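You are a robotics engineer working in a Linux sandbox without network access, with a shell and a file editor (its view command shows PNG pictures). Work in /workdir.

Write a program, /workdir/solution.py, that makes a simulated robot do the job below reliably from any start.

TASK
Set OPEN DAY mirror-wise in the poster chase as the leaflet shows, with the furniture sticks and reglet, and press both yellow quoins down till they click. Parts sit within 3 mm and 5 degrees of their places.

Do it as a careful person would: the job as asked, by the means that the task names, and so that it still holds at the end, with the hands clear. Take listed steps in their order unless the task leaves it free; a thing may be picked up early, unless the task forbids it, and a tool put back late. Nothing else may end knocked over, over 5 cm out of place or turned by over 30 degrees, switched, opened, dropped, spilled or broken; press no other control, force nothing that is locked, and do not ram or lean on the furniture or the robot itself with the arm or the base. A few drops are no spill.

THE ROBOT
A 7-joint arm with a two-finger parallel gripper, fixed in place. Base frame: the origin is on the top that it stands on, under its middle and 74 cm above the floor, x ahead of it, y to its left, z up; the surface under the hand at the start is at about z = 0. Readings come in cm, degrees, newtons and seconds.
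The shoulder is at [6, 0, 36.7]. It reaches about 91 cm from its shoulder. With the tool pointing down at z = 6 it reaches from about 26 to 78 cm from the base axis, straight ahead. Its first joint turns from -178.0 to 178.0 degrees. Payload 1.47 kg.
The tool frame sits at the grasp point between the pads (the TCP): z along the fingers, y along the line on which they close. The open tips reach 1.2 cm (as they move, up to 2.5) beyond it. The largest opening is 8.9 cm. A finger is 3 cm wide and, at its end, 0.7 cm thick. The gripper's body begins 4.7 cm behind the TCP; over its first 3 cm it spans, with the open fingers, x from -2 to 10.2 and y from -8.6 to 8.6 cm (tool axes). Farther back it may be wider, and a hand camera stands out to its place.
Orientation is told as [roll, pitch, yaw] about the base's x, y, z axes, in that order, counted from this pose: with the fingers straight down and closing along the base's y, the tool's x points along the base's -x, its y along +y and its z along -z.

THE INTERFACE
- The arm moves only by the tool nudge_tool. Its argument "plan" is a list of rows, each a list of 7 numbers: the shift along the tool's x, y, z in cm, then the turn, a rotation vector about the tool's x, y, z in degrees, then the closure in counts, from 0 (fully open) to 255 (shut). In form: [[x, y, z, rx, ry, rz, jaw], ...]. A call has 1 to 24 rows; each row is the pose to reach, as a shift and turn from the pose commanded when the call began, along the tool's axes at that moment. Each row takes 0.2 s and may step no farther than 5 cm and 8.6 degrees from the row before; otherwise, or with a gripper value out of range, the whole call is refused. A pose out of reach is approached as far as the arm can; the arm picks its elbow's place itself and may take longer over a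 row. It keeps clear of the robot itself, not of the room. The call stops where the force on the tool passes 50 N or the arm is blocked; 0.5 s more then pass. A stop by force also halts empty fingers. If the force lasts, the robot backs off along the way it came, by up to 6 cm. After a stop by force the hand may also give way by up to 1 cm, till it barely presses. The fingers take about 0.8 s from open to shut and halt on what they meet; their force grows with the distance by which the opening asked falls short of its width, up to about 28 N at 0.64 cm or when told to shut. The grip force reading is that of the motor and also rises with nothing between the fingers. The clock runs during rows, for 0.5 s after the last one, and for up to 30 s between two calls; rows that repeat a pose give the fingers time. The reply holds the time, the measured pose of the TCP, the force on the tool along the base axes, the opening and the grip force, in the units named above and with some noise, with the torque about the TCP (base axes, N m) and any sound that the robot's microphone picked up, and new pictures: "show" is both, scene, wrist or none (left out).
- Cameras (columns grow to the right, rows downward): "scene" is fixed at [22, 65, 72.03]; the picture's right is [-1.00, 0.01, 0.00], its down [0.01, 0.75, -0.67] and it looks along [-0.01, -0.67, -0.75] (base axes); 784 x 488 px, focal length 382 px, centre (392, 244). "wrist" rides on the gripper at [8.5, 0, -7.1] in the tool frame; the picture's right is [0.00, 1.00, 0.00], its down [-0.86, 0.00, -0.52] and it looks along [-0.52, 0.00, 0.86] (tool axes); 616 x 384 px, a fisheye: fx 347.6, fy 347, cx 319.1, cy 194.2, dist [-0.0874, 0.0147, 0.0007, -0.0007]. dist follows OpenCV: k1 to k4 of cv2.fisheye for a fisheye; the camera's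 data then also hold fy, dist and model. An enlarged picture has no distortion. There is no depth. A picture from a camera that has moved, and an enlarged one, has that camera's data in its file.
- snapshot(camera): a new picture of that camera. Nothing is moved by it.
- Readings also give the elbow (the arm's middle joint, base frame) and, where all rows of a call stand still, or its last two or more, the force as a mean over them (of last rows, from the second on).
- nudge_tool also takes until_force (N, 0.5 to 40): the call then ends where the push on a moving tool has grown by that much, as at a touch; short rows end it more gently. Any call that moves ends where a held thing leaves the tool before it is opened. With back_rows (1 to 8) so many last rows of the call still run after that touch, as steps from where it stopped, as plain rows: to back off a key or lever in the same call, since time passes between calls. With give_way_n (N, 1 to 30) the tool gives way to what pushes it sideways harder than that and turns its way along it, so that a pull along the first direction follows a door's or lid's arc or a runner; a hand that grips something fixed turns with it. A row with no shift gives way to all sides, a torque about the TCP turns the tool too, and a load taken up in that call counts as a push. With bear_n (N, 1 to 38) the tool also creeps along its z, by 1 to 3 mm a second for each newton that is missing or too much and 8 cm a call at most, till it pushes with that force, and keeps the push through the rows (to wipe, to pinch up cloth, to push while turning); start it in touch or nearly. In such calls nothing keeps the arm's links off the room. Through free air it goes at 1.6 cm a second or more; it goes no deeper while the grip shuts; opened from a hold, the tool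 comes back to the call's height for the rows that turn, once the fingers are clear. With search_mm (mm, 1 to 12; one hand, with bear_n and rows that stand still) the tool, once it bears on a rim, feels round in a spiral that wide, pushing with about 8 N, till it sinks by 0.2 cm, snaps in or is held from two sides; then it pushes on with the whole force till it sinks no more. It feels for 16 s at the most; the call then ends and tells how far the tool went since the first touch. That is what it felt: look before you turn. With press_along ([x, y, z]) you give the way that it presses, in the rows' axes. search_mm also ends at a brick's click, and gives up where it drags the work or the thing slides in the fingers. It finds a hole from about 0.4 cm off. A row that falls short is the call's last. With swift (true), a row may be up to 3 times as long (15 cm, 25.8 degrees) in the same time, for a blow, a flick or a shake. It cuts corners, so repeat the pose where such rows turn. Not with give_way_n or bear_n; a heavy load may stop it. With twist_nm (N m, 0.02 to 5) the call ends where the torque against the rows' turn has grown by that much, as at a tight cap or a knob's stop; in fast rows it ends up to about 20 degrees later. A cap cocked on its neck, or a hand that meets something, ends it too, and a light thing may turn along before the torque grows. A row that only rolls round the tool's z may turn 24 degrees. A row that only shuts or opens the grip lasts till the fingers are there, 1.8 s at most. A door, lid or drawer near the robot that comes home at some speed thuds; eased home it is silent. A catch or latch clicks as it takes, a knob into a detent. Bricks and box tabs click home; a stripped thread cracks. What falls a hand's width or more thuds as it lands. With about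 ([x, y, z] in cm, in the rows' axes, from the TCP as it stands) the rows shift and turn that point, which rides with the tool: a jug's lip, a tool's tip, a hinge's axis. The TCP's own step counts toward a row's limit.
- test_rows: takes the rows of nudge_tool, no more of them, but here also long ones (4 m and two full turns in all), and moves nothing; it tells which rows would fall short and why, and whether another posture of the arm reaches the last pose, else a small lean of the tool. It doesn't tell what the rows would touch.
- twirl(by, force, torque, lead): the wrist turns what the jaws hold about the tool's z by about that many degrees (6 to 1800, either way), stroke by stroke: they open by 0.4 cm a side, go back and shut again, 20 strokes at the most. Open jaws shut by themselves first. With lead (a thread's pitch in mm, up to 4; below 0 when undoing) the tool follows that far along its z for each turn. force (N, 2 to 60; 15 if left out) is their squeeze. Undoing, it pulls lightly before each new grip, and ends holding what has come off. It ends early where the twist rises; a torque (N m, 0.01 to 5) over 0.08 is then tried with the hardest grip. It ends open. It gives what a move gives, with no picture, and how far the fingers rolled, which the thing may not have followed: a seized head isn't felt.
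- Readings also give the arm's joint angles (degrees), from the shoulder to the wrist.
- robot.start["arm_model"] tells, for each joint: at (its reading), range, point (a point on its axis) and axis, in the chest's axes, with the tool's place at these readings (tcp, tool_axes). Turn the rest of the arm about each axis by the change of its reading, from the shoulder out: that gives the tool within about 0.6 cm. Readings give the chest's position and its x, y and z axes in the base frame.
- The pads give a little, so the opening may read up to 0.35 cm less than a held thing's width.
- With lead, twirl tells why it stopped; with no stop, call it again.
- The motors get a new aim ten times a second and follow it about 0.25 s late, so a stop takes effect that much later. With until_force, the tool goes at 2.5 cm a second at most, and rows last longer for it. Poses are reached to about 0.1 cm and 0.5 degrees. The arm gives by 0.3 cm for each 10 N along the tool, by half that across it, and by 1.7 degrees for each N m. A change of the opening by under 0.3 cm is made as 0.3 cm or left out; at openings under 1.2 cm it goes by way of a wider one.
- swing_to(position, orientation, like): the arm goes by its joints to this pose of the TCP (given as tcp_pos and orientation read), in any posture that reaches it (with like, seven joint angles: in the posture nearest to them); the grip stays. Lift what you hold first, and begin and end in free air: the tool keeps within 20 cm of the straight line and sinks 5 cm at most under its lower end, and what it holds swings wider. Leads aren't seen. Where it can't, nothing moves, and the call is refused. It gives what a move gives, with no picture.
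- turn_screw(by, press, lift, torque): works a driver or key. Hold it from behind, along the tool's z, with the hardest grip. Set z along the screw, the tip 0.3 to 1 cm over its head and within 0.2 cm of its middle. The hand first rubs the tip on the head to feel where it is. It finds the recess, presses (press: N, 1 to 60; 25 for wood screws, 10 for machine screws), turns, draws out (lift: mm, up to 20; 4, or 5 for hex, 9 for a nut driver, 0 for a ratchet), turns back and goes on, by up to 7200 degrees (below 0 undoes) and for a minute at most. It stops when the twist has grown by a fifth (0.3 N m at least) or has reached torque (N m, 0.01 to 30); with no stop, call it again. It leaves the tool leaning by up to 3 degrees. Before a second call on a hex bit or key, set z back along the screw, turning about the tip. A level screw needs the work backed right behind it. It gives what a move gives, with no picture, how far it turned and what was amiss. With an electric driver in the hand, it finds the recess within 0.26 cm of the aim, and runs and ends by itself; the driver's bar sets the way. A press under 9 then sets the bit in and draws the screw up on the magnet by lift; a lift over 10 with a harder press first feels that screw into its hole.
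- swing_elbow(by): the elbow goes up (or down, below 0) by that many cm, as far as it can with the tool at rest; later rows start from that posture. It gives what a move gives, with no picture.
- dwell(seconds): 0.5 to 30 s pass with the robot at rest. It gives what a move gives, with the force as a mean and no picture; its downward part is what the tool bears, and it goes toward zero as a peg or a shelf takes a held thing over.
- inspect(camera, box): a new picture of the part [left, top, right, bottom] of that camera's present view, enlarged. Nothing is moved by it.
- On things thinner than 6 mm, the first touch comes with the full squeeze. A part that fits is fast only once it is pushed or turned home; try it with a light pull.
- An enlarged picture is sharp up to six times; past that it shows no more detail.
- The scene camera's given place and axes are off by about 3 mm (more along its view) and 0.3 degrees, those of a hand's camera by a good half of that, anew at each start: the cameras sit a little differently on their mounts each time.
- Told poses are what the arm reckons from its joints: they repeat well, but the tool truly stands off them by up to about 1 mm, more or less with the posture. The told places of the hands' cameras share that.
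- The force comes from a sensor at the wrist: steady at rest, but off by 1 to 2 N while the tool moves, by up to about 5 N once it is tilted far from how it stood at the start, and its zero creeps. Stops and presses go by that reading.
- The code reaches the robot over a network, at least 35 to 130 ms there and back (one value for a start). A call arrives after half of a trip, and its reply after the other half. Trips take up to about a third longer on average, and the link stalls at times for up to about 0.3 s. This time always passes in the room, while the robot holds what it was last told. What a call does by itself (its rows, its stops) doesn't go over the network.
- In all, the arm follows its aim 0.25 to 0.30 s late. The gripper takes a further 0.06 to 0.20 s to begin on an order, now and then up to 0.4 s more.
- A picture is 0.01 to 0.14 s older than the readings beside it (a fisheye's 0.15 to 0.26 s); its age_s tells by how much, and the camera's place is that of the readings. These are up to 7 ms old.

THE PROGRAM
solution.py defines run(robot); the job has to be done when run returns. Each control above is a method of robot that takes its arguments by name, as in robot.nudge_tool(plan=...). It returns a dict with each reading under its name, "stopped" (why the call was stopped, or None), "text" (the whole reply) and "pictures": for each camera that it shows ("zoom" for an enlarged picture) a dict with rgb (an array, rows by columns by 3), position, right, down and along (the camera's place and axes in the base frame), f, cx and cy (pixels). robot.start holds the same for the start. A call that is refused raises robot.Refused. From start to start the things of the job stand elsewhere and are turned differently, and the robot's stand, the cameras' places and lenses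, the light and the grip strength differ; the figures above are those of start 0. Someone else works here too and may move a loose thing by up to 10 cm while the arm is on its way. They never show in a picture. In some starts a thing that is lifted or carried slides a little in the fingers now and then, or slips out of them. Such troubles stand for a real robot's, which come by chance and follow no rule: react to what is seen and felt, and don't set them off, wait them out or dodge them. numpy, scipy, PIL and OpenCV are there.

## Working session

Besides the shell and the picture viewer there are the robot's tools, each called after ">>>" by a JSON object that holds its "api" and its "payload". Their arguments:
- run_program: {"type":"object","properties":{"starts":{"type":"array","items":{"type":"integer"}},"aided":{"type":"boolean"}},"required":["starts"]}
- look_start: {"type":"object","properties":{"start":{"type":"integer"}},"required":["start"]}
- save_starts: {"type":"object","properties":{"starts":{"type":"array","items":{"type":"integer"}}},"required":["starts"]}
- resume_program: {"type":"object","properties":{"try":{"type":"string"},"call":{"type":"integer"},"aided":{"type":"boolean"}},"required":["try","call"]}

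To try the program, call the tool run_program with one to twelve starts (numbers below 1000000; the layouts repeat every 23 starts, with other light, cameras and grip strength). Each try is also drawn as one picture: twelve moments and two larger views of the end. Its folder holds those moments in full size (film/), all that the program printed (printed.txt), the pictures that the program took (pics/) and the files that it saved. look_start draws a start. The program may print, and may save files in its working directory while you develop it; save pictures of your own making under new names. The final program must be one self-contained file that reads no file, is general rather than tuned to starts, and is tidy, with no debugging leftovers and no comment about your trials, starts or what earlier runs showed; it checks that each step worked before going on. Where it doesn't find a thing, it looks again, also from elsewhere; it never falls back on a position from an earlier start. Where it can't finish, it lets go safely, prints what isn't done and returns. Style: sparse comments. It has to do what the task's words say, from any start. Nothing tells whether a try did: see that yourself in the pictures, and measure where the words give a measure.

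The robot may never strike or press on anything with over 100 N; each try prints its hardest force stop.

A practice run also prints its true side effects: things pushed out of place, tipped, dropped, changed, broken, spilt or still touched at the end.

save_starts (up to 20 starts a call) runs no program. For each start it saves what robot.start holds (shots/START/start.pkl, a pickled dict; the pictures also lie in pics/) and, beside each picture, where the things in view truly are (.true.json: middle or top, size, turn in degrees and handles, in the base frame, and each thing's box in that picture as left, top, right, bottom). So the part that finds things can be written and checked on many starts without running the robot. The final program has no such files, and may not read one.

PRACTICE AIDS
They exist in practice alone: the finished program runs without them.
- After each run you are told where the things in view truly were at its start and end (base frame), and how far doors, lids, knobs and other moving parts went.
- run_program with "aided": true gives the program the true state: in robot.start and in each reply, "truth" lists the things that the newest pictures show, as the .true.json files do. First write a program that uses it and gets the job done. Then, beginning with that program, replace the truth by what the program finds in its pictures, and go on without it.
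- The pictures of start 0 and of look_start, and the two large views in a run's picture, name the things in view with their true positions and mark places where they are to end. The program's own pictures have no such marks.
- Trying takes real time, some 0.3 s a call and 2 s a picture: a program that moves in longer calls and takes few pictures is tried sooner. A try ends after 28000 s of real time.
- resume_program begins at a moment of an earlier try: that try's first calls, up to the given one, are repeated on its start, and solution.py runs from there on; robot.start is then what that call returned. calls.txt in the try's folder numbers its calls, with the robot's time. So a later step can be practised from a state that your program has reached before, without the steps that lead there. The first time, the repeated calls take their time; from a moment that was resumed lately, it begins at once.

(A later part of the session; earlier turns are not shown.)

```bash
cd /workdir && cat src/4_bench.py
```

```text
SURE = 0.66
CARRY = 4.5
NOTHING = np.zeros((0, 3))


def guesses(shapes, tumbled=False):
    return [(shape, rest) for shape in shapes for rest in (shape.tumbled_rests() if tumbled else shape.usual_rests())]


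def ring(middle, radius):
    return np.array([apply(shift(*middle[:2]) @ turn('z', a), [radius, 0, 1]) for a in range(0, 360, 30)])


class Bench:
    """What is known to stand on the table."""

    def __init__(self, table, fixtures, chase):
        self.table, self.fixtures, self.chase = table, fixtures, chase
        self.loose, self.placed, self.unknown, self.last_seen, self.failed = [], {}, [], {}, []

    def has_failed(self, hand):
        """Whether reaching for a part with this hand pose has gone wrong twice."""
        return sum(norm((hand - other) * (5, 5, 5, 1)) < 1.5 for other in self.failed) > 1

    def parts(self, but=None):
        return [part for part in (*self.loose, *self.placed.values()) if part is not but]

    def missing(self):
        """The shapes that may still lie about."""
        known = [slot.shape for slot in self.placed]
        return [shape for shape in SHAPES.values() if known.count(shape) < 1 + (shape.name == 'short stick')]

    def complete(self):
        known = collections.Counter(part.shape for part in self.parts())
        return not collections.Counter(slot.shape for slot in FORME) - known

    def kin(self, shape):
        return [other for other in self.missing() if (other.kind, other.colour) == (shape.kind, shape.colour)]

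    def candidates(self, shape):
        if not any(part.shape is shape for part in self.loose):
            self.loose = [part.twin if part.twin and part.twin.shape is shape else part for part in self.loose]
        return [part for part in self.loose if part.shape is shape]

    def boxes(self, but=None):
        return self.fixtures + chase_walls(self.chase) + [part.box() for part in self.parts(but)]

    def screens(self, near, but=None):
        small = [box for box in self.boxes(but)[len(self.fixtures):] if box.distance(at_height(near, 1)) < 13]
        return [box.grown(0.5) for box in self.fixtures] + small

    def obstacles(self, but=None):
        boxes = self.boxes(but) + [Box(shift(*spot[:2], 1.2), np.array([2, 2, 1.2])) for spot in self.unknown]
        return np.concatenate([box.skin(0.55 if box.half[2] < 1.2 and box.half.max() < 11 else 1.5) for box in boxes])

    def out_of_the_way(self, spots, margin=0.0):
        """Whether something tall stands between the chase and each spot."""
        eye = at_height(self.chase[:3, 3], 8)
        return np.any([box.grown(margin).hides(eye, spots) for box in self.fixtures], 0)

    def in_chase(self, point, margin=0.0):
        return (abs(apply(inv(self.chase), at_height(point, 0))[:2]) < np.array(INNER) + margin).all()

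    def ground(self, point):
        return FLOOR if self.in_chase(point) else 0.0

    def forget(self, part):
        self.last_seen[part.shape] = part.pose[:3, 3]
        if part in self.loose:
            self.loose.remove(part)

    def shown(self, view, part):
        """The share of the part's top that the view sees."""
        top = at_height(part.box().skin(1.0), part.box().corners()[:, 2].max())
        return view.sees(top, self.screens(part.pose[:3, 3], part)).mean()

    def identify(self, view, spot, radius, shapes, but=None):
        screens, results = self.screens(spot, but), []
        for tumbled in (False, True):
            results += recognise(view, spot, radius, guesses(shapes, tumbled), screens, self.ground(spot))[:1]
            if results and results[0][0] > 0.78 and results[0][1].kind != 'quoin':
                break
        score, shape, pose = max(results, key=lambda t: t[0] - 0.03 * (tilt(t[2]) > 135), default=(0, None, None))
        if score < SURE:
            return None
        part, length = Part(shape, pose), shape.size[0]
        front, back = 1 * view.sees(apply(pose, np.outer((1, -1), (length / 2 + 0.3, 0, 0))), screens)
        for other in self.kin(shape):
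            if other is not shape and not shape.glyph and front + back < 2:
                part.twin = Part(other, pose @ shift((front - back) * (length - other.size[0]) / 2), part)
        return part

    def measure(self, view, part):
        """The pose of a part that stands in the chase, or None if it is not about where it should be."""
        place = part.pose[:3, 3]
        results = recognise(view, place, 1.0, [(part.shape, np.eye(4))], self.screens(place, part), FLOOR)
        if not results or results[0][0] < 0.5:
            return None
        corners = apply(inv(self.chase) @ results[0][2], part.shape.corners)[:, :2]
        in_the_wall = np.maximum(corners.max(0) - INNER, 0) + np.minimum(corners.min(0) + INNER, 0)
        pose = self.chase @ shift(*-in_the_wall) @ inv(self.chase) @ results[0][2]
        return pose if self.has_room(Part(part.shape, pose), part) else None

    def track_chase(self, view, hidden=(), guess=None):
        """Brings the pose of the chase and of what is in it up to date; False if it is not there."""
        before = self.chase
        if guess is not None:
            self.move_chase(guess)
        spread, reaches = ((0.3, 0.3, 0.001, 0.001, 0.001, 0.2), ()) if guess is None else (LYING, (1.2, 0.6))
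        screens = self.screens(self.chase[:3, 3]) + list(hidden)
        pose, share = fit([view], chase_outline, self.chase, spread, reaches + (0.4, 0.2, 0.1), screens)
        self.move_chase(pose if share > 0.3 else before)
        return share > 0.3

    def move_chase(self, pose):
        for part in self.placed.values():
            part.pose = pose @ inv(self.chase) @ part.pose
        self.chase = pose

    def locate(self, views, shape, spot, radius):
        """Finds a part that may lean or lie on other things, from two sides; returns it with its score."""
        screens, results = self.screens(spot) + [self.table], []
        rests = [(shape, lean @ rest) for rest in shape.usual_rests() + shape.tumbled_rests() for lean in shape.leans()]
        for (view, other), ground in itertools.product((views, views[::-1]), (0.2, 2.4)):
            for _, _, pose in match_stencils(view, spot, radius, rests, screens, ground, self.parts())[:4]:
                ray = (view.eye - pose[:3, 3]) / (view.eye[2] - pose[2, 3])
                pose = max((shift(*ray * rise) @ pose for rise in np.arange(-1.2, 1.3, 0.4)),
                           key=lambda pose: likeness(other, shape, pose, screens))
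                for reaches in ((0.8, 0.5), (0.4, 0.2, 0.1)):
                    pose, share = fit_part(views, shape, pose, spread=LOOSE, reaches=reaches, screens=screens)
                part = self.settled(Part(shape, pose))
                if self.has_room(part) and sum(novelty(each, part, self.parts()) for each in views) > 0.7:
                    score = 0.3 * share + 0.35 * sum(likeness(each, shape, pose, screens) for each in views)
                    results.append((score - 0.03 * (tilt(pose) > 135), part))
        return max(results, key=lambda t: t[0], default=(0.0, None))

    def has_room(self, part, but=None):
        """Whether a part can be where it seems to be: on the table, and not inside something else."""
        core = Box(part.pose, np.maximum(part.shape.size / 2 - 0.45, 0.05)).skin(0.5)
        solids = self.boxes(but)[len(self.fixtures):]
        return self.table.margin(core).max() > -0.8 and all(box.distance(core).min() > 0 for box in solids)

    def flattened(self, shape, pose):
        frame = resting_frame(pose)
        attitude = turn('z', bearing(frame[:, 0])) @ inv(frame) @ pose
        return shape.resting(attitude, *pose[:2, 3], self.ground(pose[:3, 3]))

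    def lies_flat(self, part):
        flat = self.flattened(part.shape, part.pose)
        return part.pose[2, 3] < flat[2, 3] or abs(apply(flat - part.pose, part.shape.corners)).max() < 0.3

    def settled(self, part, but=None):
        """The part, laid flat on the ground if it is nearly so, or else lowered onto what is under it."""
        if self.lies_flat(part):
            return Part(part.shape, self.flattened(part.shape, part.pose))
        for drop in np.arange(0, 0.8, 0.05):
            points = apply(raised(part.pose, -drop - 0.3), part.shape.faces)
            lowest = points[points[:, 2].argmin()]
            if min(lowest[2] - self.ground(lowest), *(box.distance(points).min() for box in self.boxes(but))) < -0.25:
                break
        return Part(part.shape, raised(part.pose, -drop))

    def littered(self):
        """Whether a part lies on top of the forme."""
        return any(self.in_chase(part.pose[:3, 3], 2.0) and not self.lies_flat(part) for part in self.loose)

    def observe(self, view, middle, radius):
        """Brings the loose parts round a place up to date from a picture."""
        for part in list(self.loose):
            screens = self.screens(part.pose[:3, 3], part)
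            if self.shown(view, part) > 0.75 and judge(view, part.shape, part.pose, screens)[0] < 0.5:
                self.forget(part)
        grid = Grid.around(middle, radius, 0.0, 0.15)
        self.unknown = [spot for spot in self.unknown
                        if norm(spot[:2] - middle[:2]) > radius or not view.sees(spot[None])[0]]
        warm = (evidence(view, grid, [])['any'] > 0) & (self.table.margin(grid.points) > 0.3)
        for _ in range(3):
            for box in [box.grown(1.2) for box in self.fixtures] + self.boxes():
                warm[warm] = ~box.grown(0.4).hides(view.eye, grid.points[warm])
            count, unknown = len(self.loose), []
            for spot in patches(grid, warm):
                spot += (view.eye - spot) / view.eye[2]
                part = self.identify(view, spot, 3.5, self.missing())
                if part and self.has_room(part):
                    self.loose.append(part)
                else:
                    unknown.append(spot)
            if len(self.loose) == count:
                break
        self.unknown += unknown

    def free_spots(self, part):
        """Open places within easy reach to set a part down on, the best first."""
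        spots = Grid((0, -70), (75, 70), 1.0, 2.0).points.reshape(-1, 3)
        distance = norm(spots[:, :2] - (6, 0), axis=1)
        boxes = self.boxes(part) + [Box(self.chase, np.array([*OUTER, RIM]))]
        room = np.min([box.distance(at_height(spots, np.clip(box.pose[2, 3], 1, 8))) for box in boxes]
                      + [box.distance(spots) - 3 for box in self.fixtures]
                      + [norm(spots - spot, axis=1) - 3 for spot in self.unknown] + [self.table.margin(spots) - 1], 0)
        cost = (abs(distance - 43) / 8 - np.minimum(room, part.shape.radius + 4)
                + norm(spots - part.pose[:3, 3], axis=1) / 25
                + 20 * self.out_of_the_way(spots) + 4 * self.out_of_the_way(spots, 6.0))
        chosen = []
        for i in np.argsort(cost):
            spacing = 3.9 if len(chosen) < 6 else 5.9
            if room[i] > 2.5 and 24 < distance[i] < 72 and all(norm(spots[i] - spot) > spacing for spot in chosen):
                chosen.append(spots[i])
        return chosen[:40]


@dataclass(eq=False)
class Slot:
    """A place in the forme. Its part is lowered short of it by gap and then pushed home along the slot's y."""
    title: str
    name: str
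    x: float
    y: float
    yaw: float = 0.0
    gap: float = 1.05
    depth: float = 1.3

    @property
    def shape(self):
        return SHAPES[self.name]

    @property
    def narrow(self):
        return self.shape.kind == 'stick' and self.gap < 1

    def pose(self, chase):
        return chase @ shift(self.x, self.y, FLOOR + self.shape.size[2] / 2) @ turn('z', self.yaw)

    def offset(self, chase, pose):
        offsets = [untwist(inv(self.pose(chase)) @ pose @ alike) for alike in self.shape.alike]
        return min(offsets, key=lambda six: norm(six[3:]))

    def nearly_holds(self, chase, part):
        x, y, z, roll, pitch, yaw = self.offset(chase, part.pose)
        return (part.shape is self.shape and -0.5 < x < 0.6 + self.gap and -self.gap - 0.6 < y < 0.4 and z < 1.0
                and abs(yaw) < 12 and max(abs(roll), abs(pitch)) < 5)


FORME = [
    Slot('head stick', 'short stick', -1.5, 7.05, gap=1.85, depth=1.2),
    Slot('letter N', 'N', -6.45, 3.7), Slot('letter E', 'E', -3.2, 3.7),
    Slot('letter P', 'P', -0.15, 3.7), Slot('letter O', 'O', 3.3, 3.7),
    Slot('reglet', 'reglet', -1.5, 0.75, gap=1.85, depth=1.2),
    Slot('letter Y', 'Y', -6.0, -2.2), Slot('letter A', 'A', -1.4, -2.2), Slot('letter D', 'D', 3.05, -2.2),
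    Slot('foot stick', 'short stick', -1.5, -5.55, gap=0.36, depth=0.5),
    Slot('side stick', 'long stick', 6.05, 0.0, 90, gap=0.31, depth=0.5),
    Slot('long quoin', 'long quoin', -1.5, -7.12, gap=0.0, depth=0.6),
    Slot('short quoin', 'short quoin', 7.56, 0.0, 90, gap=0.0, depth=0.6),
]


@dataclass
class Transfer:
    """Take the part lying at source with the hand at pick; once it is held, the hand is at grasp in its frame.

    Then set it down at target, or bring it to the chase with its frame turned by alike.
    """
    source: np.ndarray
    pick: np.ndarray
    grasp: np.ndarray
    opening: float
    width: float
    cost: float = 0.0
    target: np.ndarray = None
    alike: np.ndarray = None


def resting_frame(pose):
    """The part's frame with its axes swapped so that z is the one nearest to upward."""
    swaps = [np.eye(4), turn('x', 180)] + [turn(axis, angle) for axis in 'xy' for angle in (90, -90)]
    return min((pose @ swap for swap in swaps), key=tilt)


def hover_over(hand):
    return raised(hand, 3.5) @ shift(1.5, 0, -5.5)


def drawn_back(hand):
    return raised(hand, 0.7) @ shift(z=-7)


class Planner:
    """Chooses how to take one part and where to put it on its way to the slot; with no slot, just out of the way."""

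    def __init__(self, arm, bench, part, slot=None):
        self.margin, self.targets, self.prospects = 0.65, {}, {}
        self.links, self.bench, self.part, self.shape, self.slot = arm.links, bench, part, part.shape, slot
        self.points, self.spots = bench.obstacles(part), bench.free_spots(part)

    def effort(self, hand, opening, margin):
        joints = self.links.inverse(hand)
        if joints is None or clearance(self.points, hand, opening, None, self.links.spheres(joints), margin) < 0:
            return np.inf
        return strain(joints)

    def approach(self, pose, hand, width, cost=0.0):
        """The transfer that starts with this grasp of the part lying at pose, if the hand can get there."""
        # Plans for later steps keep more room, so that they still hold once the part has been measured again.
        margin = self.margin + 0.4 * (pose is not self.part.pose)
        if self.links.stretch(hand) > STRETCH - margin / 2 or self.bench.has_failed(hand):
            return None
        own = Box(pose, self.shape.size / 2).skin(0.5)
        near = self.points[norm(self.points - hand[:3, 3], axis=1) < 24]
        if clearance(near, hand, width, margin=margin) < 0:
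            return None
        for extra, penalty in ((1.8, 0), (2.8, 0.1), (1.1, 0.3), (0.7, 0.8), (4.2, 0.8)):
            opening = min(width + extra, WIDE)
            if clearance(np.r_[near, own], hand, opening, margin=margin) > 0:
                cost += penalty + self.effort(hand, opening, margin)
                ways = (raised(hand, 1.2), raised(hand, CARRY), hover_over(hand))
                if cost < np.inf and all(self.effort(way, opening, margin) < np.inf for way in ways):
                    return Transfer(pose, hand, inv(pose) @ hand, opening, width, cost)
                break
        return None

    def final(self, pose):
        """The transfer from pose straight into the chase, if there is one."""
        length, width, height = self.shape.size
        offset = max(0.0, 1.85 - length / 2)
        options = []
        for heading, alike in itertools.product((0, 180), self.shape.alike):
            if tilt(pose @ alike) < 3:
                grasp = shift(offset, 0, height / 2 - self.slot.depth + tip_reach(width)) @ pointing(heading)
                cost = self.effort(raised(self.slot.pose(self.bench.chase), 3.5) @ grasp, width, 0.3)
                transfer = self.approach(pose, pose @ alike @ grasp, width, cost)
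                options += [replace(transfer, alike=alike)] if transfer else []
        return min(options, key=lambda transfer: transfer.cost, default=None)

    def holds(self, pose, leans):
        """The hand poses that would grip the part at pose firmly, with width and cost, the plainest first."""
        options = []
        for heading in (0, 90, 180, 270):
            frame = resting_frame(pose) @ turn('z', heading)
            length, width, height = abs(frame[:3, :3].T @ pose[:3, :3]) @ self.shape.size
            away = abs(wrap(bearing(frame[:, 0]) - self.links.azimuth(frame[:, 3])))
            offsets = (0, -2.5, 2.5, -5, 5) if length > 10 else (0, -0.8, 0.8)
            for lean, offset in itertools.product(leans, offsets if width < 7 else ()):
                droop = abs(np.sin(np.radians(lean))) * (FINGER_HALF_WIDTH + 0.1)
                tips = max(0.22 + droop, height - 1.5 if height < 10 else height / 2)
                hand = frame @ shift(offset, 0, tips - height / 2) @ pointing(0, lean) @ shift(z=-tip_reach(width))
                if self.bite(inv(pose) @ hand, width) > min(0.5, 0.4 * height):
                    options.append((hand, width, abs(lean) / 35 + abs(offset) / length * 3 + (away / 110) ** 2))
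        return sorted(options, key=lambda option: option[2])

    def grasps(self, pose):
        holds = self.holds(pose, (0, 15, -15, 30, -30, 40, 50, 57))
        return filter(None, (self.approach(pose, *hold) for hold in holds))

    def bite(self, grasp, width):
        """How far the part's faces reach in between the pads."""
        x, y, z = apply(inv(grasp), self.shape.faces).T
        depth = np.minimum(FINGER_HALF_WIDTH - abs(x), tip_reach(width) - z)
        return min(depth[out > out.max() - 0.1].max() for out in (y, -y))

    def righting(self, pose):
        """A transfer in which a quarter turn of the hand brings the part nearer to upright, if there is one."""
        turns = self.shape.quarter_turns(pose)
        holds = self.holds(pose, (55, 60, 50, -35, -30)) if turns else ()
        for (pick, width, cost), angle in itertools.product(holds, (90, -90)):
            grasp = inv(pose) @ pick
            result = pick @ turn('y', angle) @ inv(grasp)
            hand = self.shape.resting(inv(resting_frame(result)) @ result, 0, 0) @ grasp
            if hand[2, 2] > -0.4 or self.shape.quarter_turns(result) >= turns or clearance(NOTHING, hand, width) < 0:
                continue
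            transfer, key = self.approach(pose, pick, width, cost), tuple(grasp.round(2).ravel())
            if transfer and key not in self.targets:
                self.targets[key] = self.destination(grasp, width, result)
            if transfer and self.targets[key] is not None:
                return replace(transfer, target=self.targets[key])
        return None

    def prospect(self, pose):
        """The cost of the next step, were the part lying at pose."""
        if norm((pose - self.part.pose) * (5, 5, 5, 1)) < 2:
            return np.inf
        key = tuple(pose.round(2).ravel())
        if self.slot and key not in self.prospects:
            transfer = self.final(pose) or self.righting(pose)
            self.prospects[key] = transfer.cost if transfer else np.inf
        return self.prospects.get(key, 0.0)

    def destination(self, grasp, width, attitude):
        """A pose on the table, as level as attitude allows, that this grasp can reach and the job can go on from."""
        attitude = inv(resting_frame(attitude)) @ attitude
        best = np.inf, None
        for count, spot in enumerate(self.spots):
            for yaw in range(0, 360, 30):
                pose = self.shape.resting(turn('z', yaw + self.links.azimuth(spot)) @ attitude, *spot[:2])
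                box = Box(pose, self.shape.size / 2)
                if box.distance(self.points).min() < 1.5 or self.bench.table.margin(box.corners()).min() < 2.5:
                    continue
                transfer = self.approach(pose, pose @ grasp, width, 0.3 * count)
                if transfer and transfer.cost < best[0]:
                    best = min(best, (transfer.cost + self.prospect(pose), pose), key=lambda option: option[0])
            if best[0] < 2.5 + 0.7 * count:
                break
        return best[1]

    def fetching(self, pose):
        """A transfer to a place on the table where the part is easier to take."""
        for transfer in itertools.islice(self.grasps(pose), 10):
            transfer.target = self.destination(transfer.grasp, transfer.width, pose)
            if transfer.target is not None:
                return transfer
        raise Cramped(f'there is no room to take the {self.shape.name}')

    def ways_out(self):
        """The shifts by which the part can slide to where it can be taken, the roomiest first."""
        def room(way):
            box = Box(shift(*way) @ self.part.pose, self.shape.size / 2)
            return min(box.distance(self.points).min(), self.bench.table.margin(box.corners()).min())

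        def cost(way):
            place = self.part.pose[:3, 3] + way
            return abs(norm((place - self.links.shoulder)[:2]) - 43) / 4 - min(room(way), 4) + norm(way) / 10

        least = min(room(np.zeros(3)), 1.0) - 0.15
        ways = [apply(turn('z', angle), (length, 0, 0)) for angle in range(0, 360, 15) for length in (1, 2, 4, 7, 10)]
        for way in sorted(ways, key=cost):
            if all(room(way * k / 8) > least for k in range(1, 9)) and any(self.grasps(shift(*way) @ self.part.pose)):
                yield way

    def touches(self, spot):
        """The feasible hand poses with the shut fingertips on a spot, the plainest first."""
        options = []
        near = self.points[norm(self.points - spot, axis=1) < 26]
        slants = ((0, 0), (25, 0), (-25, 0), (42, 0), (-42, 0), (55, 0), (0, 52), (0, -52))
        for heading, slant in itertools.product(range(0, 360, 15), slants):
            lowest = np.sign(slant) * (FINGER_HALF_WIDTH, -FINGER)
            hand = shift(*spot) @ pointing(heading, *slant) @ shift(*lowest, -tip_reach(0))
            if clearance(near, raised(hand, 0.7), 0, margin=self.margin) > 0 and not self.bench.has_failed(hand):
                effort = max(self.effort(pose, 0, self.margin) for pose in (hand, raised(hand, 0.7), drawn_back(hand)))
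                options.append((effort + norm(slant) / 35, hand))
        return [hand for cost, hand in sorted(options, key=lambda option: option[0]) if cost < np.inf]

    def sliding(self):
        """A hand pose with the fingertips on the part's middle or else its leading end, and the way to draw it."""
        frame = resting_frame(self.part.pose)
        half = abs(frame[:3, :3].T @ self.part.pose[:3, :3]) @ self.shape.size / 2
        ways, touches = list(itertools.islice(self.ways_out(), 8)), functools.cache(self.touches)
        for share, way in itertools.product((0, 1), ways):
            lead = share * np.maximum(half - 0.6, 0) * np.round(unit(way) @ frame[:3, :3])
            for hand in touches(tuple(apply(frame, at_height(lead, half[2])))):
                if all(self.effort(shift(*way * k / 4) @ hand, 0, self.margin) < np.inf for k in range(1, 5)):
                    return hand, way
        raise Trouble(f'there is no way to get at the {self.shape.name}')

    def plan(self):
        pose = self.part.pose
        return self.slot and (self.final(pose) or self.righting(pose)) or self.fetching(pose)

    def revise(self, earlier):
        """The earlier transfer for where the part is now known to lie, or a new one if that no longer does."""
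        hand, margin, self.margin = self.part.pose @ inv(earlier.source) @ earlier.pick, self.margin, 0.3
        transfer, self.margin = self.approach(self.part.pose, hand, earlier.width), margin
        if transfer is None or norm((hand - earlier.pick) * (5, 5, 5, 1)) > 2:
            return self.plan()
        return replace(earlier, source=self.part.pose, pick=hand, opening=transfer.opening)
```

```bash
cd /workdir && sed -n 1,300p src/5_job.py
```

```text
PATIENCE = 36


class Compositor:
    def __init__(self, robot):
        self.arm = Arm(robot)
        self.bench = self.held = self.grasp = self.jammed = self.attempt = None
        self.calibrated = self.disturbed = False
        self.tolerance = 0.24

    def held_box(self):
        return Box(inv(self.grasp), self.held.shape.size / 2) if self.held else None

    def swing(self, goal):
        """One leg of a way. If the hand meets something, it goes back and keeps away from there from then on."""
        arm, start = self.arm, (self.arm.aim, self.arm.joints)
        try:
            return arm.swing(goal)
        except Trouble as trouble:
            if 'left the tool' not in str(trouble):
                self.bench.fixtures += [Box(arm.pose @ box.pose, box.half + 1) for box in HAND_BODY]
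                arm.follow(*start)
            raise

    def travel(self, goal):
        refused = []
        for _ in range(4):
            way = Router(self.arm, self.bench.obstacles(), self.held_box()).route(goal, refused)
            stuck = next((pose for pose in way if not self.swing(pose)), None)
            if stuck is None:
                return
            if stuck is goal:
                return self.arm.follow(goal, self.arm.links.inverse(goal))
            refused.append(stuck)
        raise Trouble('the arm finds no way')

    def vantages(self, target, distance, unlike=None):
        """Hand poses from which the camera sees target, from another side than the view unlike, the handiest first."""
        arm, links = self.arm, self.arm.links
        points, wanted, options = self.bench.obstacles(), np.r_[ring(target, 3), ring(target, 7)], []
        eye = apply(inv(arm.lens.hand), arm.lens.eye)
        sight = apply(turn('y', -22), [0, 0, distance])
        for away, lean in itertools.product(range(-135, 136, 45), (10, -15, -33, 30, 45)):
            hand = shift(*target[:2], 1) @ pointing(links.azimuth(target) + away, lean) @ shift(*-(eye + sight))
            joints = links.inverse(hand)
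            if joints is not None and clearance(points, hand, WIDE, self.held_box(), links.spheres(joints)) > 1.5:
                hidden = np.any([box.hides(apply(hand, eye), wanted) for box in self.bench.fixtures], 0)
                change = norm(untwist(inv(arm.aim) @ hand)[3:])
                sameness = max(0, 11 - norm(apply(hand, eye) - unlike.eye)) if unlike else 0
                cost = 6 * hidden.mean() + strain(joints) + change / 150 + abs(lean - 15) / 60 + sameness
                options.append((cost, hand))
        return [hand for _, hand in sorted(options, key=lambda option: option[0])]

    def look_at(self, target, radius, distance, unlike=None):
        for hand in self.vantages(target, distance, unlike)[:4]:
            try:
                self.travel(hand)
            except Trouble:
                continue
            self.arm.grip(WIDE)
            return self.arm.zoom(ring(target, radius))
        raise Trouble('a place on the table cannot be seen')

    def panorama(self, height):
        """Wide pictures of the whole table, taken from above everything on it."""
        arm = self.arm

        def station(azimuth, radius, lean):
            return shift(*arm.links.shoulder[:2]) @ turn('z', azimuth) @ shift(radius, 0, height) @ pointing(0, lean)

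        azimuth = arm.links.azimuth(arm.aim[:, 3])
        if self.bench:
            self.travel(station(azimuth, 38, 8))
        else:
            arm.move(raised(arm.aim, height + 2 - arm.aim[2, 3]))
            if not any(arm.swing(station(azimuth, radius, 8)) for radius in (38, 46, 30)):
                arm.move(station(azimuth, 38, 8))
        arm.grip(WIDE)
        side, views = -1 if azimuth < 0 else 1, []
        near, far = [(a, 36, 8) for a in (70, 35, 0, -35, -70)], [(a, 44, 45) for a in (-54, -18, 18, 54)]
        for goal, radius, lean in near + far:
            arc = np.linspace(azimuth, side * goal, 2 + int(abs(side * goal - azimuth) / 20))[1:]
            if not arm.swing(station(arc[-1], radius, lean)):
                arm.move(*[station(a, radius, lean) for a in arc])
            views.append(arm.snapshot())
            azimuth = side * goal
        return views

    def survey(self, height=40.0):
        views = self.panorama(height)
        brightness = balance_colours(self.arm.camera, views)
        leaflet = find_leaflet(views)
        fixtures = ROBOT_STAND + ([] if leaflet is None else leaflet_boxes(leaflet))
        table = TableMap(views, brightness, fixtures)
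        fits = [fit(views, chase_outline, pose, reaches=(1.2, 0.6, 0.3), screens=fixtures + chase_walls(pose))
                for pose in chase_guesses(views, Grid((0, -75), (90, 75), RIM, 0.3), fixtures)]
        if not fits:
            raise Trouble('the chase is not in sight')
        chase = max(fits, key=lambda result: result[1])[0]
        known = fixtures + [Box(chase, np.array([*OUTER, RIM]))]
        spots = patches(table.grid, table.warm & ~table.near(known[1:], 0.5))
        fixtures += table.strangers(known) + ([] if leaflet is None else table.backdrop(leaflet))
        earlier, self.bench = self.bench, Bench(table, fixtures, chase)
        if self.calibrated:
            self.bench.chase, self.bench.placed, self.bench.last_seen = earlier.chase, earlier.placed, earlier.last_seen
            self.bench.loose = earlier.loose
        else:
            self.measure_chase()
        self.explore(spots)

    def over_chase(self, height, turned=0.0):
        middle = self.bench.chase[:2, 3]
        return shift(*middle, height) @ pointing(self.arm.links.azimuth(middle) + turned)

    def view_chase(self, height, turned=0.0):
        self.travel(self.over_chase(height, turned))
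        self.arm.grip(WIDE)
        return self.arm.zoom(Box(self.bench.chase, np.array([*OUTER, RIM])).grown(1.0).skin(4.0))

    def measure_chase(self):
        """Feels the chase's floor for the true level, then calibrates the camera on the chase."""
        arm, bench = self.arm, self.bench
        touch = self.over_chase(FLOOR + tip_reach(0))
        self.travel(raised(touch, 4))
        arm.grip(0)
        arm.feel(raised(touch, 0.8))
        felt = arm.feel(raised(touch, -0.7), 3.0, 0.08)
        level = arm.pose[2, 3] - touch[2, 3]
        arm.move(raised(touch, 4))
        if felt and abs(level) < 0.6:
            arm.set_level(level)
        views = [self.view_chase(height, turned) for height, turned in ((14, -115), (14, 0), (14, 115), (28, 0))]
        bench.chase, share = calibrate(arm.camera, views, raised(bench.chase, -bench.chase[2, 3]))
        self.calibrated = share > 0.35
        if not self.calibrated:
            arm.camera.mount = np.eye(4)
            raise Trouble('the chase is not where it seemed to be')

    def find_chase(self, turned=0.0):
        """Looks at the chase, and for it if it has been moved; returns the picture."""
        bench, view = self.bench, self.view_chase(15, turned)
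        if bench.track_chase(view):
            return view
        self.travel(self.over_chase(32, turned))
        wide = self.arm.snapshot()
        poses = chase_guesses([wide], Grid.around(bench.chase[:3, 3], 32, RIM, 0.3), bench.fixtures)
        if any(bench.track_chase(wide, guess=pose) for pose in poses):
            view = self.view_chase(15, turned)
            if bench.track_chase(view, guess=bench.chase):
                return view
        raise Trouble('the chase is not to be seen')

    def explore(self, spots):
        """Looks closely at the spots that no known part explains, till the forme's parts are all found."""
        bench, eye = self.bench, self.arm.aim[:3, 3]
        while True:
            spots = [spot for spot in spots if all(part.box().distance(spot) > 0.3 for part in bench.parts())
                     and all(box.distance(spot) > 1 for box in bench.fixtures)]
            spots.sort(key=lambda spot: norm(spot - eye) + 200 * bench.out_of_the_way(spot))
            if not spots or bench.complete() and bench.out_of_the_way(spots[0]):
                break
            eye = spots.pop(0)
            with suppress(Trouble):
                self.look_round(eye)
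        bench.unknown += spots

    def look_round(self, place):
        self.bench.observe(self.look_at(place, 16, 36), place, 17)

    def study(self, shape, spot, radius):
        """Looks for one part near a spot, however it may lie."""
        first = self.look_at(spot, shape.radius + radius, 26)
        views = first, self.look_at(spot, shape.radius + radius, 26, first)
        score, part = self.bench.locate(views, shape, spot, radius)
        if score > SURE:
            self.bench.loose.append(part)
            self.bench.unknown = [spot for spot in self.bench.unknown if part.box().distance(spot) > 1.5]

    def search(self, shape):
        """The looks in which a lost part may turn up, the likeliest first."""
        if shape in self.bench.last_seen:
            place = self.bench.last_seen[shape]
            yield functools.partial(self.study, shape, place, 9)
            for spot in [place, *sorted(ring(place, 9)[::3], key=norm)]:
                yield functools.partial(self.look_round, spot)
            yield functools.partial(self.study, shape, self.bench.chase[:3, 3], 11)
        for _ in range(2):
            for spot in sorted(self.bench.unknown, key=lambda spot: norm(spot - self.arm.aim[:3, 3]))[:5]:
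                yield functools.partial(self.study, shape, spot, 4 + shape.radius / 2)
            yield self.survey

    def find(self, shape):
        looks = self.search(shape)
        while not self.bench.candidates(shape):
            look = next(looks, None)
            if look is None:
                raise Trouble(f'no loose {shape.name} is to be seen')
            with suppress(Trouble):
                look()

    def sight(self, part):
        """Measures a loose part from where the hand is, if enough of it shows from there."""
        bench, place = self.bench, part.pose[:3, 3]
        view = self.arm.zoom(np.r_[ring(place, part.shape.radius + 2.5), part.box().corners()])
        if bench.shown(view, part) < 0.45:
            return
        if bench.lies_flat(part) and part.pose[2, 3] < 4:
            seen = bench.identify(view, place, 1.5, bench.kin(part.shape), part)
        else:
            score, shape, pose = judge(view, part.shape, part.pose, bench.screens(place, part),
                                       spread=(0.3, 0.3, 0.1, 2, 2, 3))
            seen = bench.settled(Part(shape, pose), part) if score > 0.55 else None
        if seen and seen.twin and seen.twin.shape is part.shape:
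            seen = seen.twin
        if not seen or seen.shape is not part.shape:
            bench.forget(part)
            bench.loose += [seen] if seen and bench.has_room(seen) else []
            raise Trouble(f'the {part.shape.name} is not where it was')
        part.pose = min((seen.pose @ alike for alike in part.shape.alike), key=lambda pose: norm(pose - part.pose))
        part.twin = seen.twin

    def reach_for(self, part, slot):
        """Brings the open fingers just over the part, planning anew after each look at it."""
        arm, transfer = self.arm, Planner(self.arm, self.bench, part, slot).plan()
        for _ in range(4):
            self.attempt = transfer.pick
            self.travel(hover_over(transfer.pick))
            arm.grip(max(transfer.opening, 5.5))
            for close in (False, True):
                self.sight(part)
                earlier, transfer = transfer, Planner(arm, self.bench, part, slot).revise(transfer)
                if norm(untwist(inv(earlier.pick) @ transfer.pick) / (2, 2, 2, 10, 10, 10)) > 1:
                    break
                arm.jaw = jaw_counts(transfer.opening if close else max(transfer.opening, 5.5))
                arm.move(raised(transfer.pick, 3.0))
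            else:
                return transfer
        raise Trouble(f'the {part.shape.name} does not stay in one place')

    def pick(self, part, slot):
        arm, transfer = self.arm, self.reach_for(part, slot)
        self.bench.forget(part)
        blocked = arm.feel(transfer.pick, 6.0, 0.4) > 0.25
        if not blocked:
            arm.grip(0)
        if blocked or not -0.55 < arm.opening - transfer.width < 0.8:
            arm.grip(transfer.opening)
            arm.move(raised(transfer.pick, 3.5), hover_over(transfer.pick))
            raise Trouble(f'the fingers did not get hold of the {part.shape.name}')
        self.held, self.grasp, self.attempt, self.bench.failed = part, transfer.grasp, None, []
        arm.move(raised(transfer.pick, max(1.5, CARRY - part.box().corners()[:, 2].min())), step=1.5)
        return transfer

    def slide(self, part):
        """Presses the shut fingertips on a part and draws it to where it can be taken."""
        arm, before = self.arm, part.pose
        hand, way = Planner(arm, self.bench, part).sliding()
        self.attempt = hand
        arm.grip(0)
        self.travel(drawn_back(hand))
        self.sight(part)
        if apart(part.pose, before) > 0.4:
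            return
        self.bench.forget(part)
        touched = not arm.feel(raised(hand, 0.7)) and arm.feel(raised(hand, -0.55), 3.0, 0.1)
        if touched:
            arm.feel(raised(arm.aim, -0.13), 25.0)
            arm.feel(shift(*way) @ arm.aim, 25.0)
        arm.move(raised(arm.aim, 0.7), drawn_back(arm.aim), step=2.0)
        if not touched:
            raise Trouble(f'the fingertips did not find the {part.shape.name}')
        self.bench.failed.append(hand)
        self.attempt = None
        self.look_round(before[:3, 3] + way)

    def release(self, opening):
        part = self.held
        part.pose = self.bench.flattened(part.shape, self.arm.aim @ inv(self.grasp))
        part.twin = self.held = None
        self.bench.loose.append(part)
        self.arm.grip(opening)
        top = part.box().corners()[:, 2].max()
        self.arm.move(raised(self.arm.aim, max(4.0, top + 4.5 - self.arm.aim[2, 3])), step=1.5)

    def put_down(self, target, width, leeway=0.7):
        arm, hand = self.arm, target @ self.grasp
        self.travel(raised(hand, CARRY))
        left = arm.feel(raised(hand, 0.7), 5.0, 0.35)
        left += 0.7 if left else arm.feel(raised(hand, 0.03), 4.0, 0.15)
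        if not left and target[2, 3] > 3:
            arm.feel(raised(hand, -0.5), 2.5, 0.06)
        if left > leeway:
            arm.move(raised(hand, CARRY))
            self.bench.unknown.append(target[:3, 3])
            raise Trouble(f'the {self.held.shape.name} met something on its way down')
        self.release(width + 1.1)

    def check_grasp(self):
        """Measures how the held part sits between the fingers."""
        arm, shape = self.arm, self.held.shape
```

```bash
cd /workdir && sed -n 301,600p src/5_job.py
```

```text
        pose = arm.pose @ inv(self.grasp)
        view = arm.zoom(Box(pose, shape.size / 2 + 0.8).skin(1.0))
        top = inv(self.grasp)[2, 3] - shape.size[2] / 2
        shade = [] if shape.glyph else [Box.between((-1.3, -0.8, top - 0.01), (1.3, 0.8, top), arm.pose)]
        fitted = functools.partial(judge, view, shape, screens=shade, shown=0.25, axes=arm.pose)
        score, _, pose = fitted(pose, spread=(0.3, 0.1, 0.15, 0.1, 0.3, 0.3))
        slides = [arm.pose @ shift(x, 0, z + 2) @ turn('y', pitch) @ shift(z=-2) @ inv(self.grasp) for x, z, pitch in
                  ((0, 0, 0), (0.7, 0, 0), (-0.7, 0, 0), (0, 0.5, 0), (0, 0, 8), (0, 0, -8))]
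        slid = max((fitted(start, spread=(0.5, 0.1, 0.3, 0.1, 5, 0.3)) for start in slides), key=lambda t: t[0])
        if slid[0] > score + 0.06:
            score, _, pose = slid
        if score < (0.45 if shape.kind == 'quoin' else 0.58):
            raise Trouble(f'the {shape.name} does not sit in the fingers as it should')
        self.grasp = inv(pose) @ arm.pose

    def insert(self, slot):
        """Lowers the held part into the chase a little short of its place, against its left neighbour."""
        arm, bench, shape = self.arm, self.bench, slot.shape
        snug = slot.narrow and shape.size[0] > 15
        aside = 0.0 if shape.kind == 'quoin' else 0.4
        height = 1.38 if slot.narrow else 0.25 if shape.kind == 'quoin' else 0.1

        def hand(x, y, z, pitch=-3.0 * snug):
            return slot.pose(bench.chase) @ shift(x, y, z) @ turn('y', pitch) @ self.grasp

        self.travel(hand(aside, -slot.gap, CARRY - FLOOR))
        held = Box(arm.pose @ inv(self.grasp), shape.size / 2 + 0.3)
        if not bench.track_chase(arm.snapshot(), [held]):
            raise Trouble('the chase is not where it was')
        self.check_grasp()
        arm.move(hand(aside, -slot.gap, 3.0))
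        left = arm.feel(hand(aside, -slot.gap, height), 5.0, 0.25)
        if left > (1.0 if shape.kind == 'quoin' else 0.15 if slot.narrow else 0.5):
            arm.move(hand(aside, -slot.gap, CARRY - FLOOR))
            raise Trouble(f'the {slot.title} met something on its way down')
        if shape.kind != 'quoin':
            height += left + 0.08 * (left > 0)
            x = -0.08 + arm.feel(hand(-0.08, -slot.gap, height), 3.5, 0.08)
            if snug:
                arm.feel(hand(x + 0.07, -slot.gap, height, 0.0), 4.0, 0.1)
            if slot.narrow:
                arm.feel(hand(x + 0.07, -0.08, height, 0.0), 3.5, 0.1)
        self.release(shape.size[1] + 0.45)

    def inspect(self, part, slot):
        """Measures a part in the chase from above; returns its offset from its place, in the slot's axes."""
        arm, place, radius = self.arm, part.pose[:3, 3], part.shape.radius
        sides = [shift(*place[:2], 9 + radius) @ pointing(heading_of(arm.aim) + turned) @ shift(radius - 7)
                 for turned in (0, 180, 90, -90)]
        self.travel(min(sides, key=lambda hand: arm.links.inverse(hand) is None))
        arm.grip(WIDE)
        pose = self.bench.measure(arm.zoom(ring(place, radius + 1.0)), part)
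        if pose is None:
            self.bench.forget(part)
            raise Trouble(f'the {slot.title} is not where it was put')
        part.pose = pose
        if not slot.nearly_holds(self.bench.chase, part):
            raise Trouble(f'the {slot.title} is not near its place')
        return slot.offset(self.bench.chase, pose)

    def handiest(self, pose):
        """Of the two hand poses that put the fingers in the same place, the easier one."""
        def cost(hand):
            joints = self.arm.links.inverse(hand)
            if joints is None:
                return np.inf
            return strain(joints) + abs(joints[6] - self.arm.joints[6]) / 60

        return min((pose, pose @ turn('z', 180)), key=cost)

    def push(self, part, slot, sideways):
        """Pushes a part home along the slot's y, or sideways to the left; False if the fingers have no room."""
        arm, shape = self.arm, part.shape
        x, y, _, _, _, yaw = slot.offset(self.bench.chase, part.pose)
        length, width, height = shape.size
        slant = abs(np.sin(np.radians(yaw)))
        if sideways:
            beside = 0.0 if shape.kind == 'letter' else -0.45 if slot.narrow else -0.9
            opening, heading, tips = 0.0, 90, 1.55 if shape.kind == 'letter' else 0.95
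            end = np.array([length / 2 + FINGER - 0.1, beside])
            start = end + (max(x, 0) + 0.45 + 1.5 * slant, 0)
        elif slot.narrow:
            # One finger goes between the stick and the wall, the other outside the chase.
            opening, heading, tips = 4.2, 0, 1.0
            wall = width / 2 + (1.4 if slot.yaw else 1.5)
            end = np.array([0, -width / 2 - opening / 2 - FINGER + 0.12])
            start = np.array([0, (y - width / 2 - wall) / 2 - opening / 2 - FINGER / 2])
        elif shape.kind == 'letter':
            opening, heading, tips = 0.0, 0, 1.7
            end = np.array([max(0.0, 1.75 - length / 2), -width / 2 - FINGER + 0.1])
            start = end + (0, y - 0.4 - 1.5 * slant)
        else:
            opening, heading, tips = 6.0, 90, 0.22
            end = np.array([0, -width / 2 - FINGER_HALF_WIDTH + 0.12])
            start = end + (0, y - 0.5 - 4 * slant)
        frame = slot.pose(self.bench.chase) @ shift(z=tips - height / 2 + tip_reach(opening))
        begin = self.handiest(frame @ shift(*start) @ pointing(heading))
        finish = frame @ shift(*end - start) @ inv(frame) @ begin
        self.travel(raised(begin, 4.0 - tips))
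        arm.grip(opening)
        blocked = arm.feel(begin, 5.0, 0.3) > 0.3
        if not blocked:
            arm.feel(finish, 6.0, 0.15)
            arm.move(shift(*0.35 * unit((begin - finish)[:3, 3])) @ arm.pose)
            part.pose = slot.pose(self.bench.chase) @ (shift(0, y) if sideways else shift(x, 0))
        arm.move(raised(arm.aim, 4))
        return not blocked

    def hemmed_in(self, slot):
        return any(later in self.bench.placed for later in FORME[FORME.index(slot) + 1:])

    def push_home(self, part, slot):
        """Pushes till the part is seen at home; what is left after a push each way is the camera's error."""
        slack = {False: 0.1, True: 0.12}
        for _ in range(6):
            x, y, _, _, _, yaw = self.inspect(part, slot)
            sideways = bool(y > -slack[False] and abs(yaw) < 2.5)
            if sideways and (x < slack[True] or slot.yaw):
                return
            slack[sideways] += 0.08
            if not self.push(part, slot, sideways):
                if self.hemmed_in(slot):
                    return
                break
        raise Jammed(f'the {slot.title} does not go home')

    def press(self, part, slot):
        """Presses a quoin down, harder each time, till it clicks."""
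        arm = self.arm
        self.inspect(part, slot)
        seat = self.handiest(slot.pose(self.bench.chase) @ shift(z=part.shape.top + tip_reach(0)) @ pointing(0))
        arm.grip(0)
        self.travel(raised(seat, 2.6))
        level = arm.feel(seat, 4.0, 0.25) < 1.1
        for force in (16, 25, 33, 40):
            if level and not arm.clicked:
                arm.feel(raised(seat, -2.0), force, 0.1)
        arm.move(raised(seat, 4))
        if not arm.clicked:
            raise Jammed(f'the {slot.title} has not clicked')

    def misplaced(self, tolerance):
        """The slots whose parts look out of place from two sides, with the pose seen, if any."""
        bench, suspects = self.bench, {slot: None for slot in self.bench.placed if slot.shape.kind != 'quoin'}
        for turned in (-45, 60):
            view = self.find_chase(turned) if suspects else None
            for slot in list(suspects):
                pose = suspects[slot] = bench.measure(view, bench.placed[slot])
                if pose is None:
                    shaded = not slot.shape.glyph and self.hemmed_in(slot)
                    fine = shaded or bench.shown(view, bench.placed[slot]) < 0.5
                else:
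                    x, y, _, _, _, yaw = slot.offset(bench.chase, pose)
                    fine = np.hypot(x, y) < tolerance and abs(yaw) < 4
                if fine:
                    del suspects[slot]
        return suspects

    def review(self):
        """Takes up again what has shifted in the forme since it was placed."""
        bench, suspects = self.bench, self.misplaced(self.tolerance)
        self.disturbed = False
        self.tolerance = self.tolerance + 0.05 if suspects else 0.24
        for slot, pose in suspects.items():
            part = bench.placed.pop(slot)
            bench.forget(part)
            if pose is not None:
                bench.loose.append(Part(part.shape, pose))

    def transfer(self, part, slot=None):
        try:
            transfer = self.pick(part, slot)
        except Cramped:
            return self.slide(part)
        if transfer.target is None:
            self.grasp, self.arm.clicked = inv(transfer.alike) @ self.grasp, False
            self.insert(slot)
        else:
            self.put_down(transfer.target, transfer.width)

    def open_slots(self):
        return [slot for slot in FORME if not self.bench or slot not in self.bench.placed]

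    def seat(self, part, slot):
        try:
            (self.press if part.shape.kind == 'quoin' else self.push_home)(part, slot)
        except Jammed:
            self.jammed = part
            raise
        part.pose, self.bench.placed[slot] = slot.pose(self.bench.chase), part
        self.bench.loose.remove(part)
        self.disturbed |= slot.title in ('letter D', 'side stick')

    def advance(self):
        """Does the next thing that the forme needs."""
        bench, jammed, self.jammed = self.bench, self.jammed, None
        for slot, part in itertools.product(self.open_slots()[::-1], bench.loose):
            if part is not jammed and slot.nearly_holds(bench.chase, part):
                return self.seat(part, slot)
        slot = self.open_slots()[0]
        for part in bench.loose:
            if part.shape is not slot.shape and bench.in_chase(part.pose[:3, 3], 2.0):
                return self.transfer(part)
        parts = bench.candidates(slot.shape)
        if not parts:
            return self.find(slot.shape)
        self.transfer(min(parts, key=lambda part: apart(part.pose, bench.chase) + 50 * bool(part.twin)), slot)

    def free_hand(self):
        """Sets down whatever is still in the fingers."""
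        arm, part = self.arm, self.held
        arm.settle()
        if part is None:
            return
        part.pose = arm.pose @ inv(self.grasp)
        if arm.opening < 0.25:
            self.held = None
            self.bench.forget(part)
            return
        target = Planner(arm, self.bench, part).destination(self.grasp, arm.opening + 0.1, part.pose)
        if target is None:
            raise Trouble('there is no free place on the table')
        self.put_down(target, arm.opening + 0.1, CARRY)

    def recover(self):
        """Frees the hand and looks at the place where something went wrong."""
        place, part = self.arm.pose[:3, 3], self.held
        if self.attempt is not None:
            self.bench.failed.append(self.attempt)
            place, self.attempt = self.attempt[:3, 3], None
        self.free_hand()
        if self.bench.in_chase(place, 8.0):
            self.disturbed = len(self.open_slots()) > 1
            with suppress(Trouble):
                self.find_chase()
        if part and part not in self.bench.loose:
            self.study(part.shape, place, 9)
        self.look_round(place)

    def next_step(self, amiss):
        if not self.calibrated:
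            return self.survey
        if amiss or self.held:
            return self.recover
        return self.review if self.disturbed and not self.bench.littered() else self.advance

    def work(self):
        steps, amiss = collections.Counter(), False
        while self.open_slots() and max(steps.values(), default=0) < PATIENCE:
            steps[self.open_slots()[0]] += 1
            step = self.next_step(amiss)
            try:
                step()
                amiss = False
            except (Trouble, self.arm.robot.Refused) as trouble:
                print(f'{trouble}; looking again')
                amiss = step != self.recover

    def finish(self):
        """Lets go, moves the hand clear and tells what is not done."""
        arm, undone = self.arm, self.open_slots()
        with suppress(Trouble):
            self.free_hand()
        with suppress(Trouble):
            if self.held:
                arm.feel(raised(arm.aim, -arm.aim[2, 3]))
                self.release(arm.opening + 1.0)
        if self.calibrated:
            try:
                undone += self.misplaced(0.33)
            except Trouble as trouble:
                print(f'the forme could not be checked: {trouble}')
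        with suppress(Trouble):
            arm.move(raised(arm.aim, max(0.0, 24 - arm.aim[2, 3])))
        print('not done: ' + ', '.join(slot.title for slot in undone) if undone else 'OPEN DAY is set and locked')


def run(robot):
    compositor = Compositor(robot)
    try:
        compositor.work()
    finally:
        compositor.finish()
```

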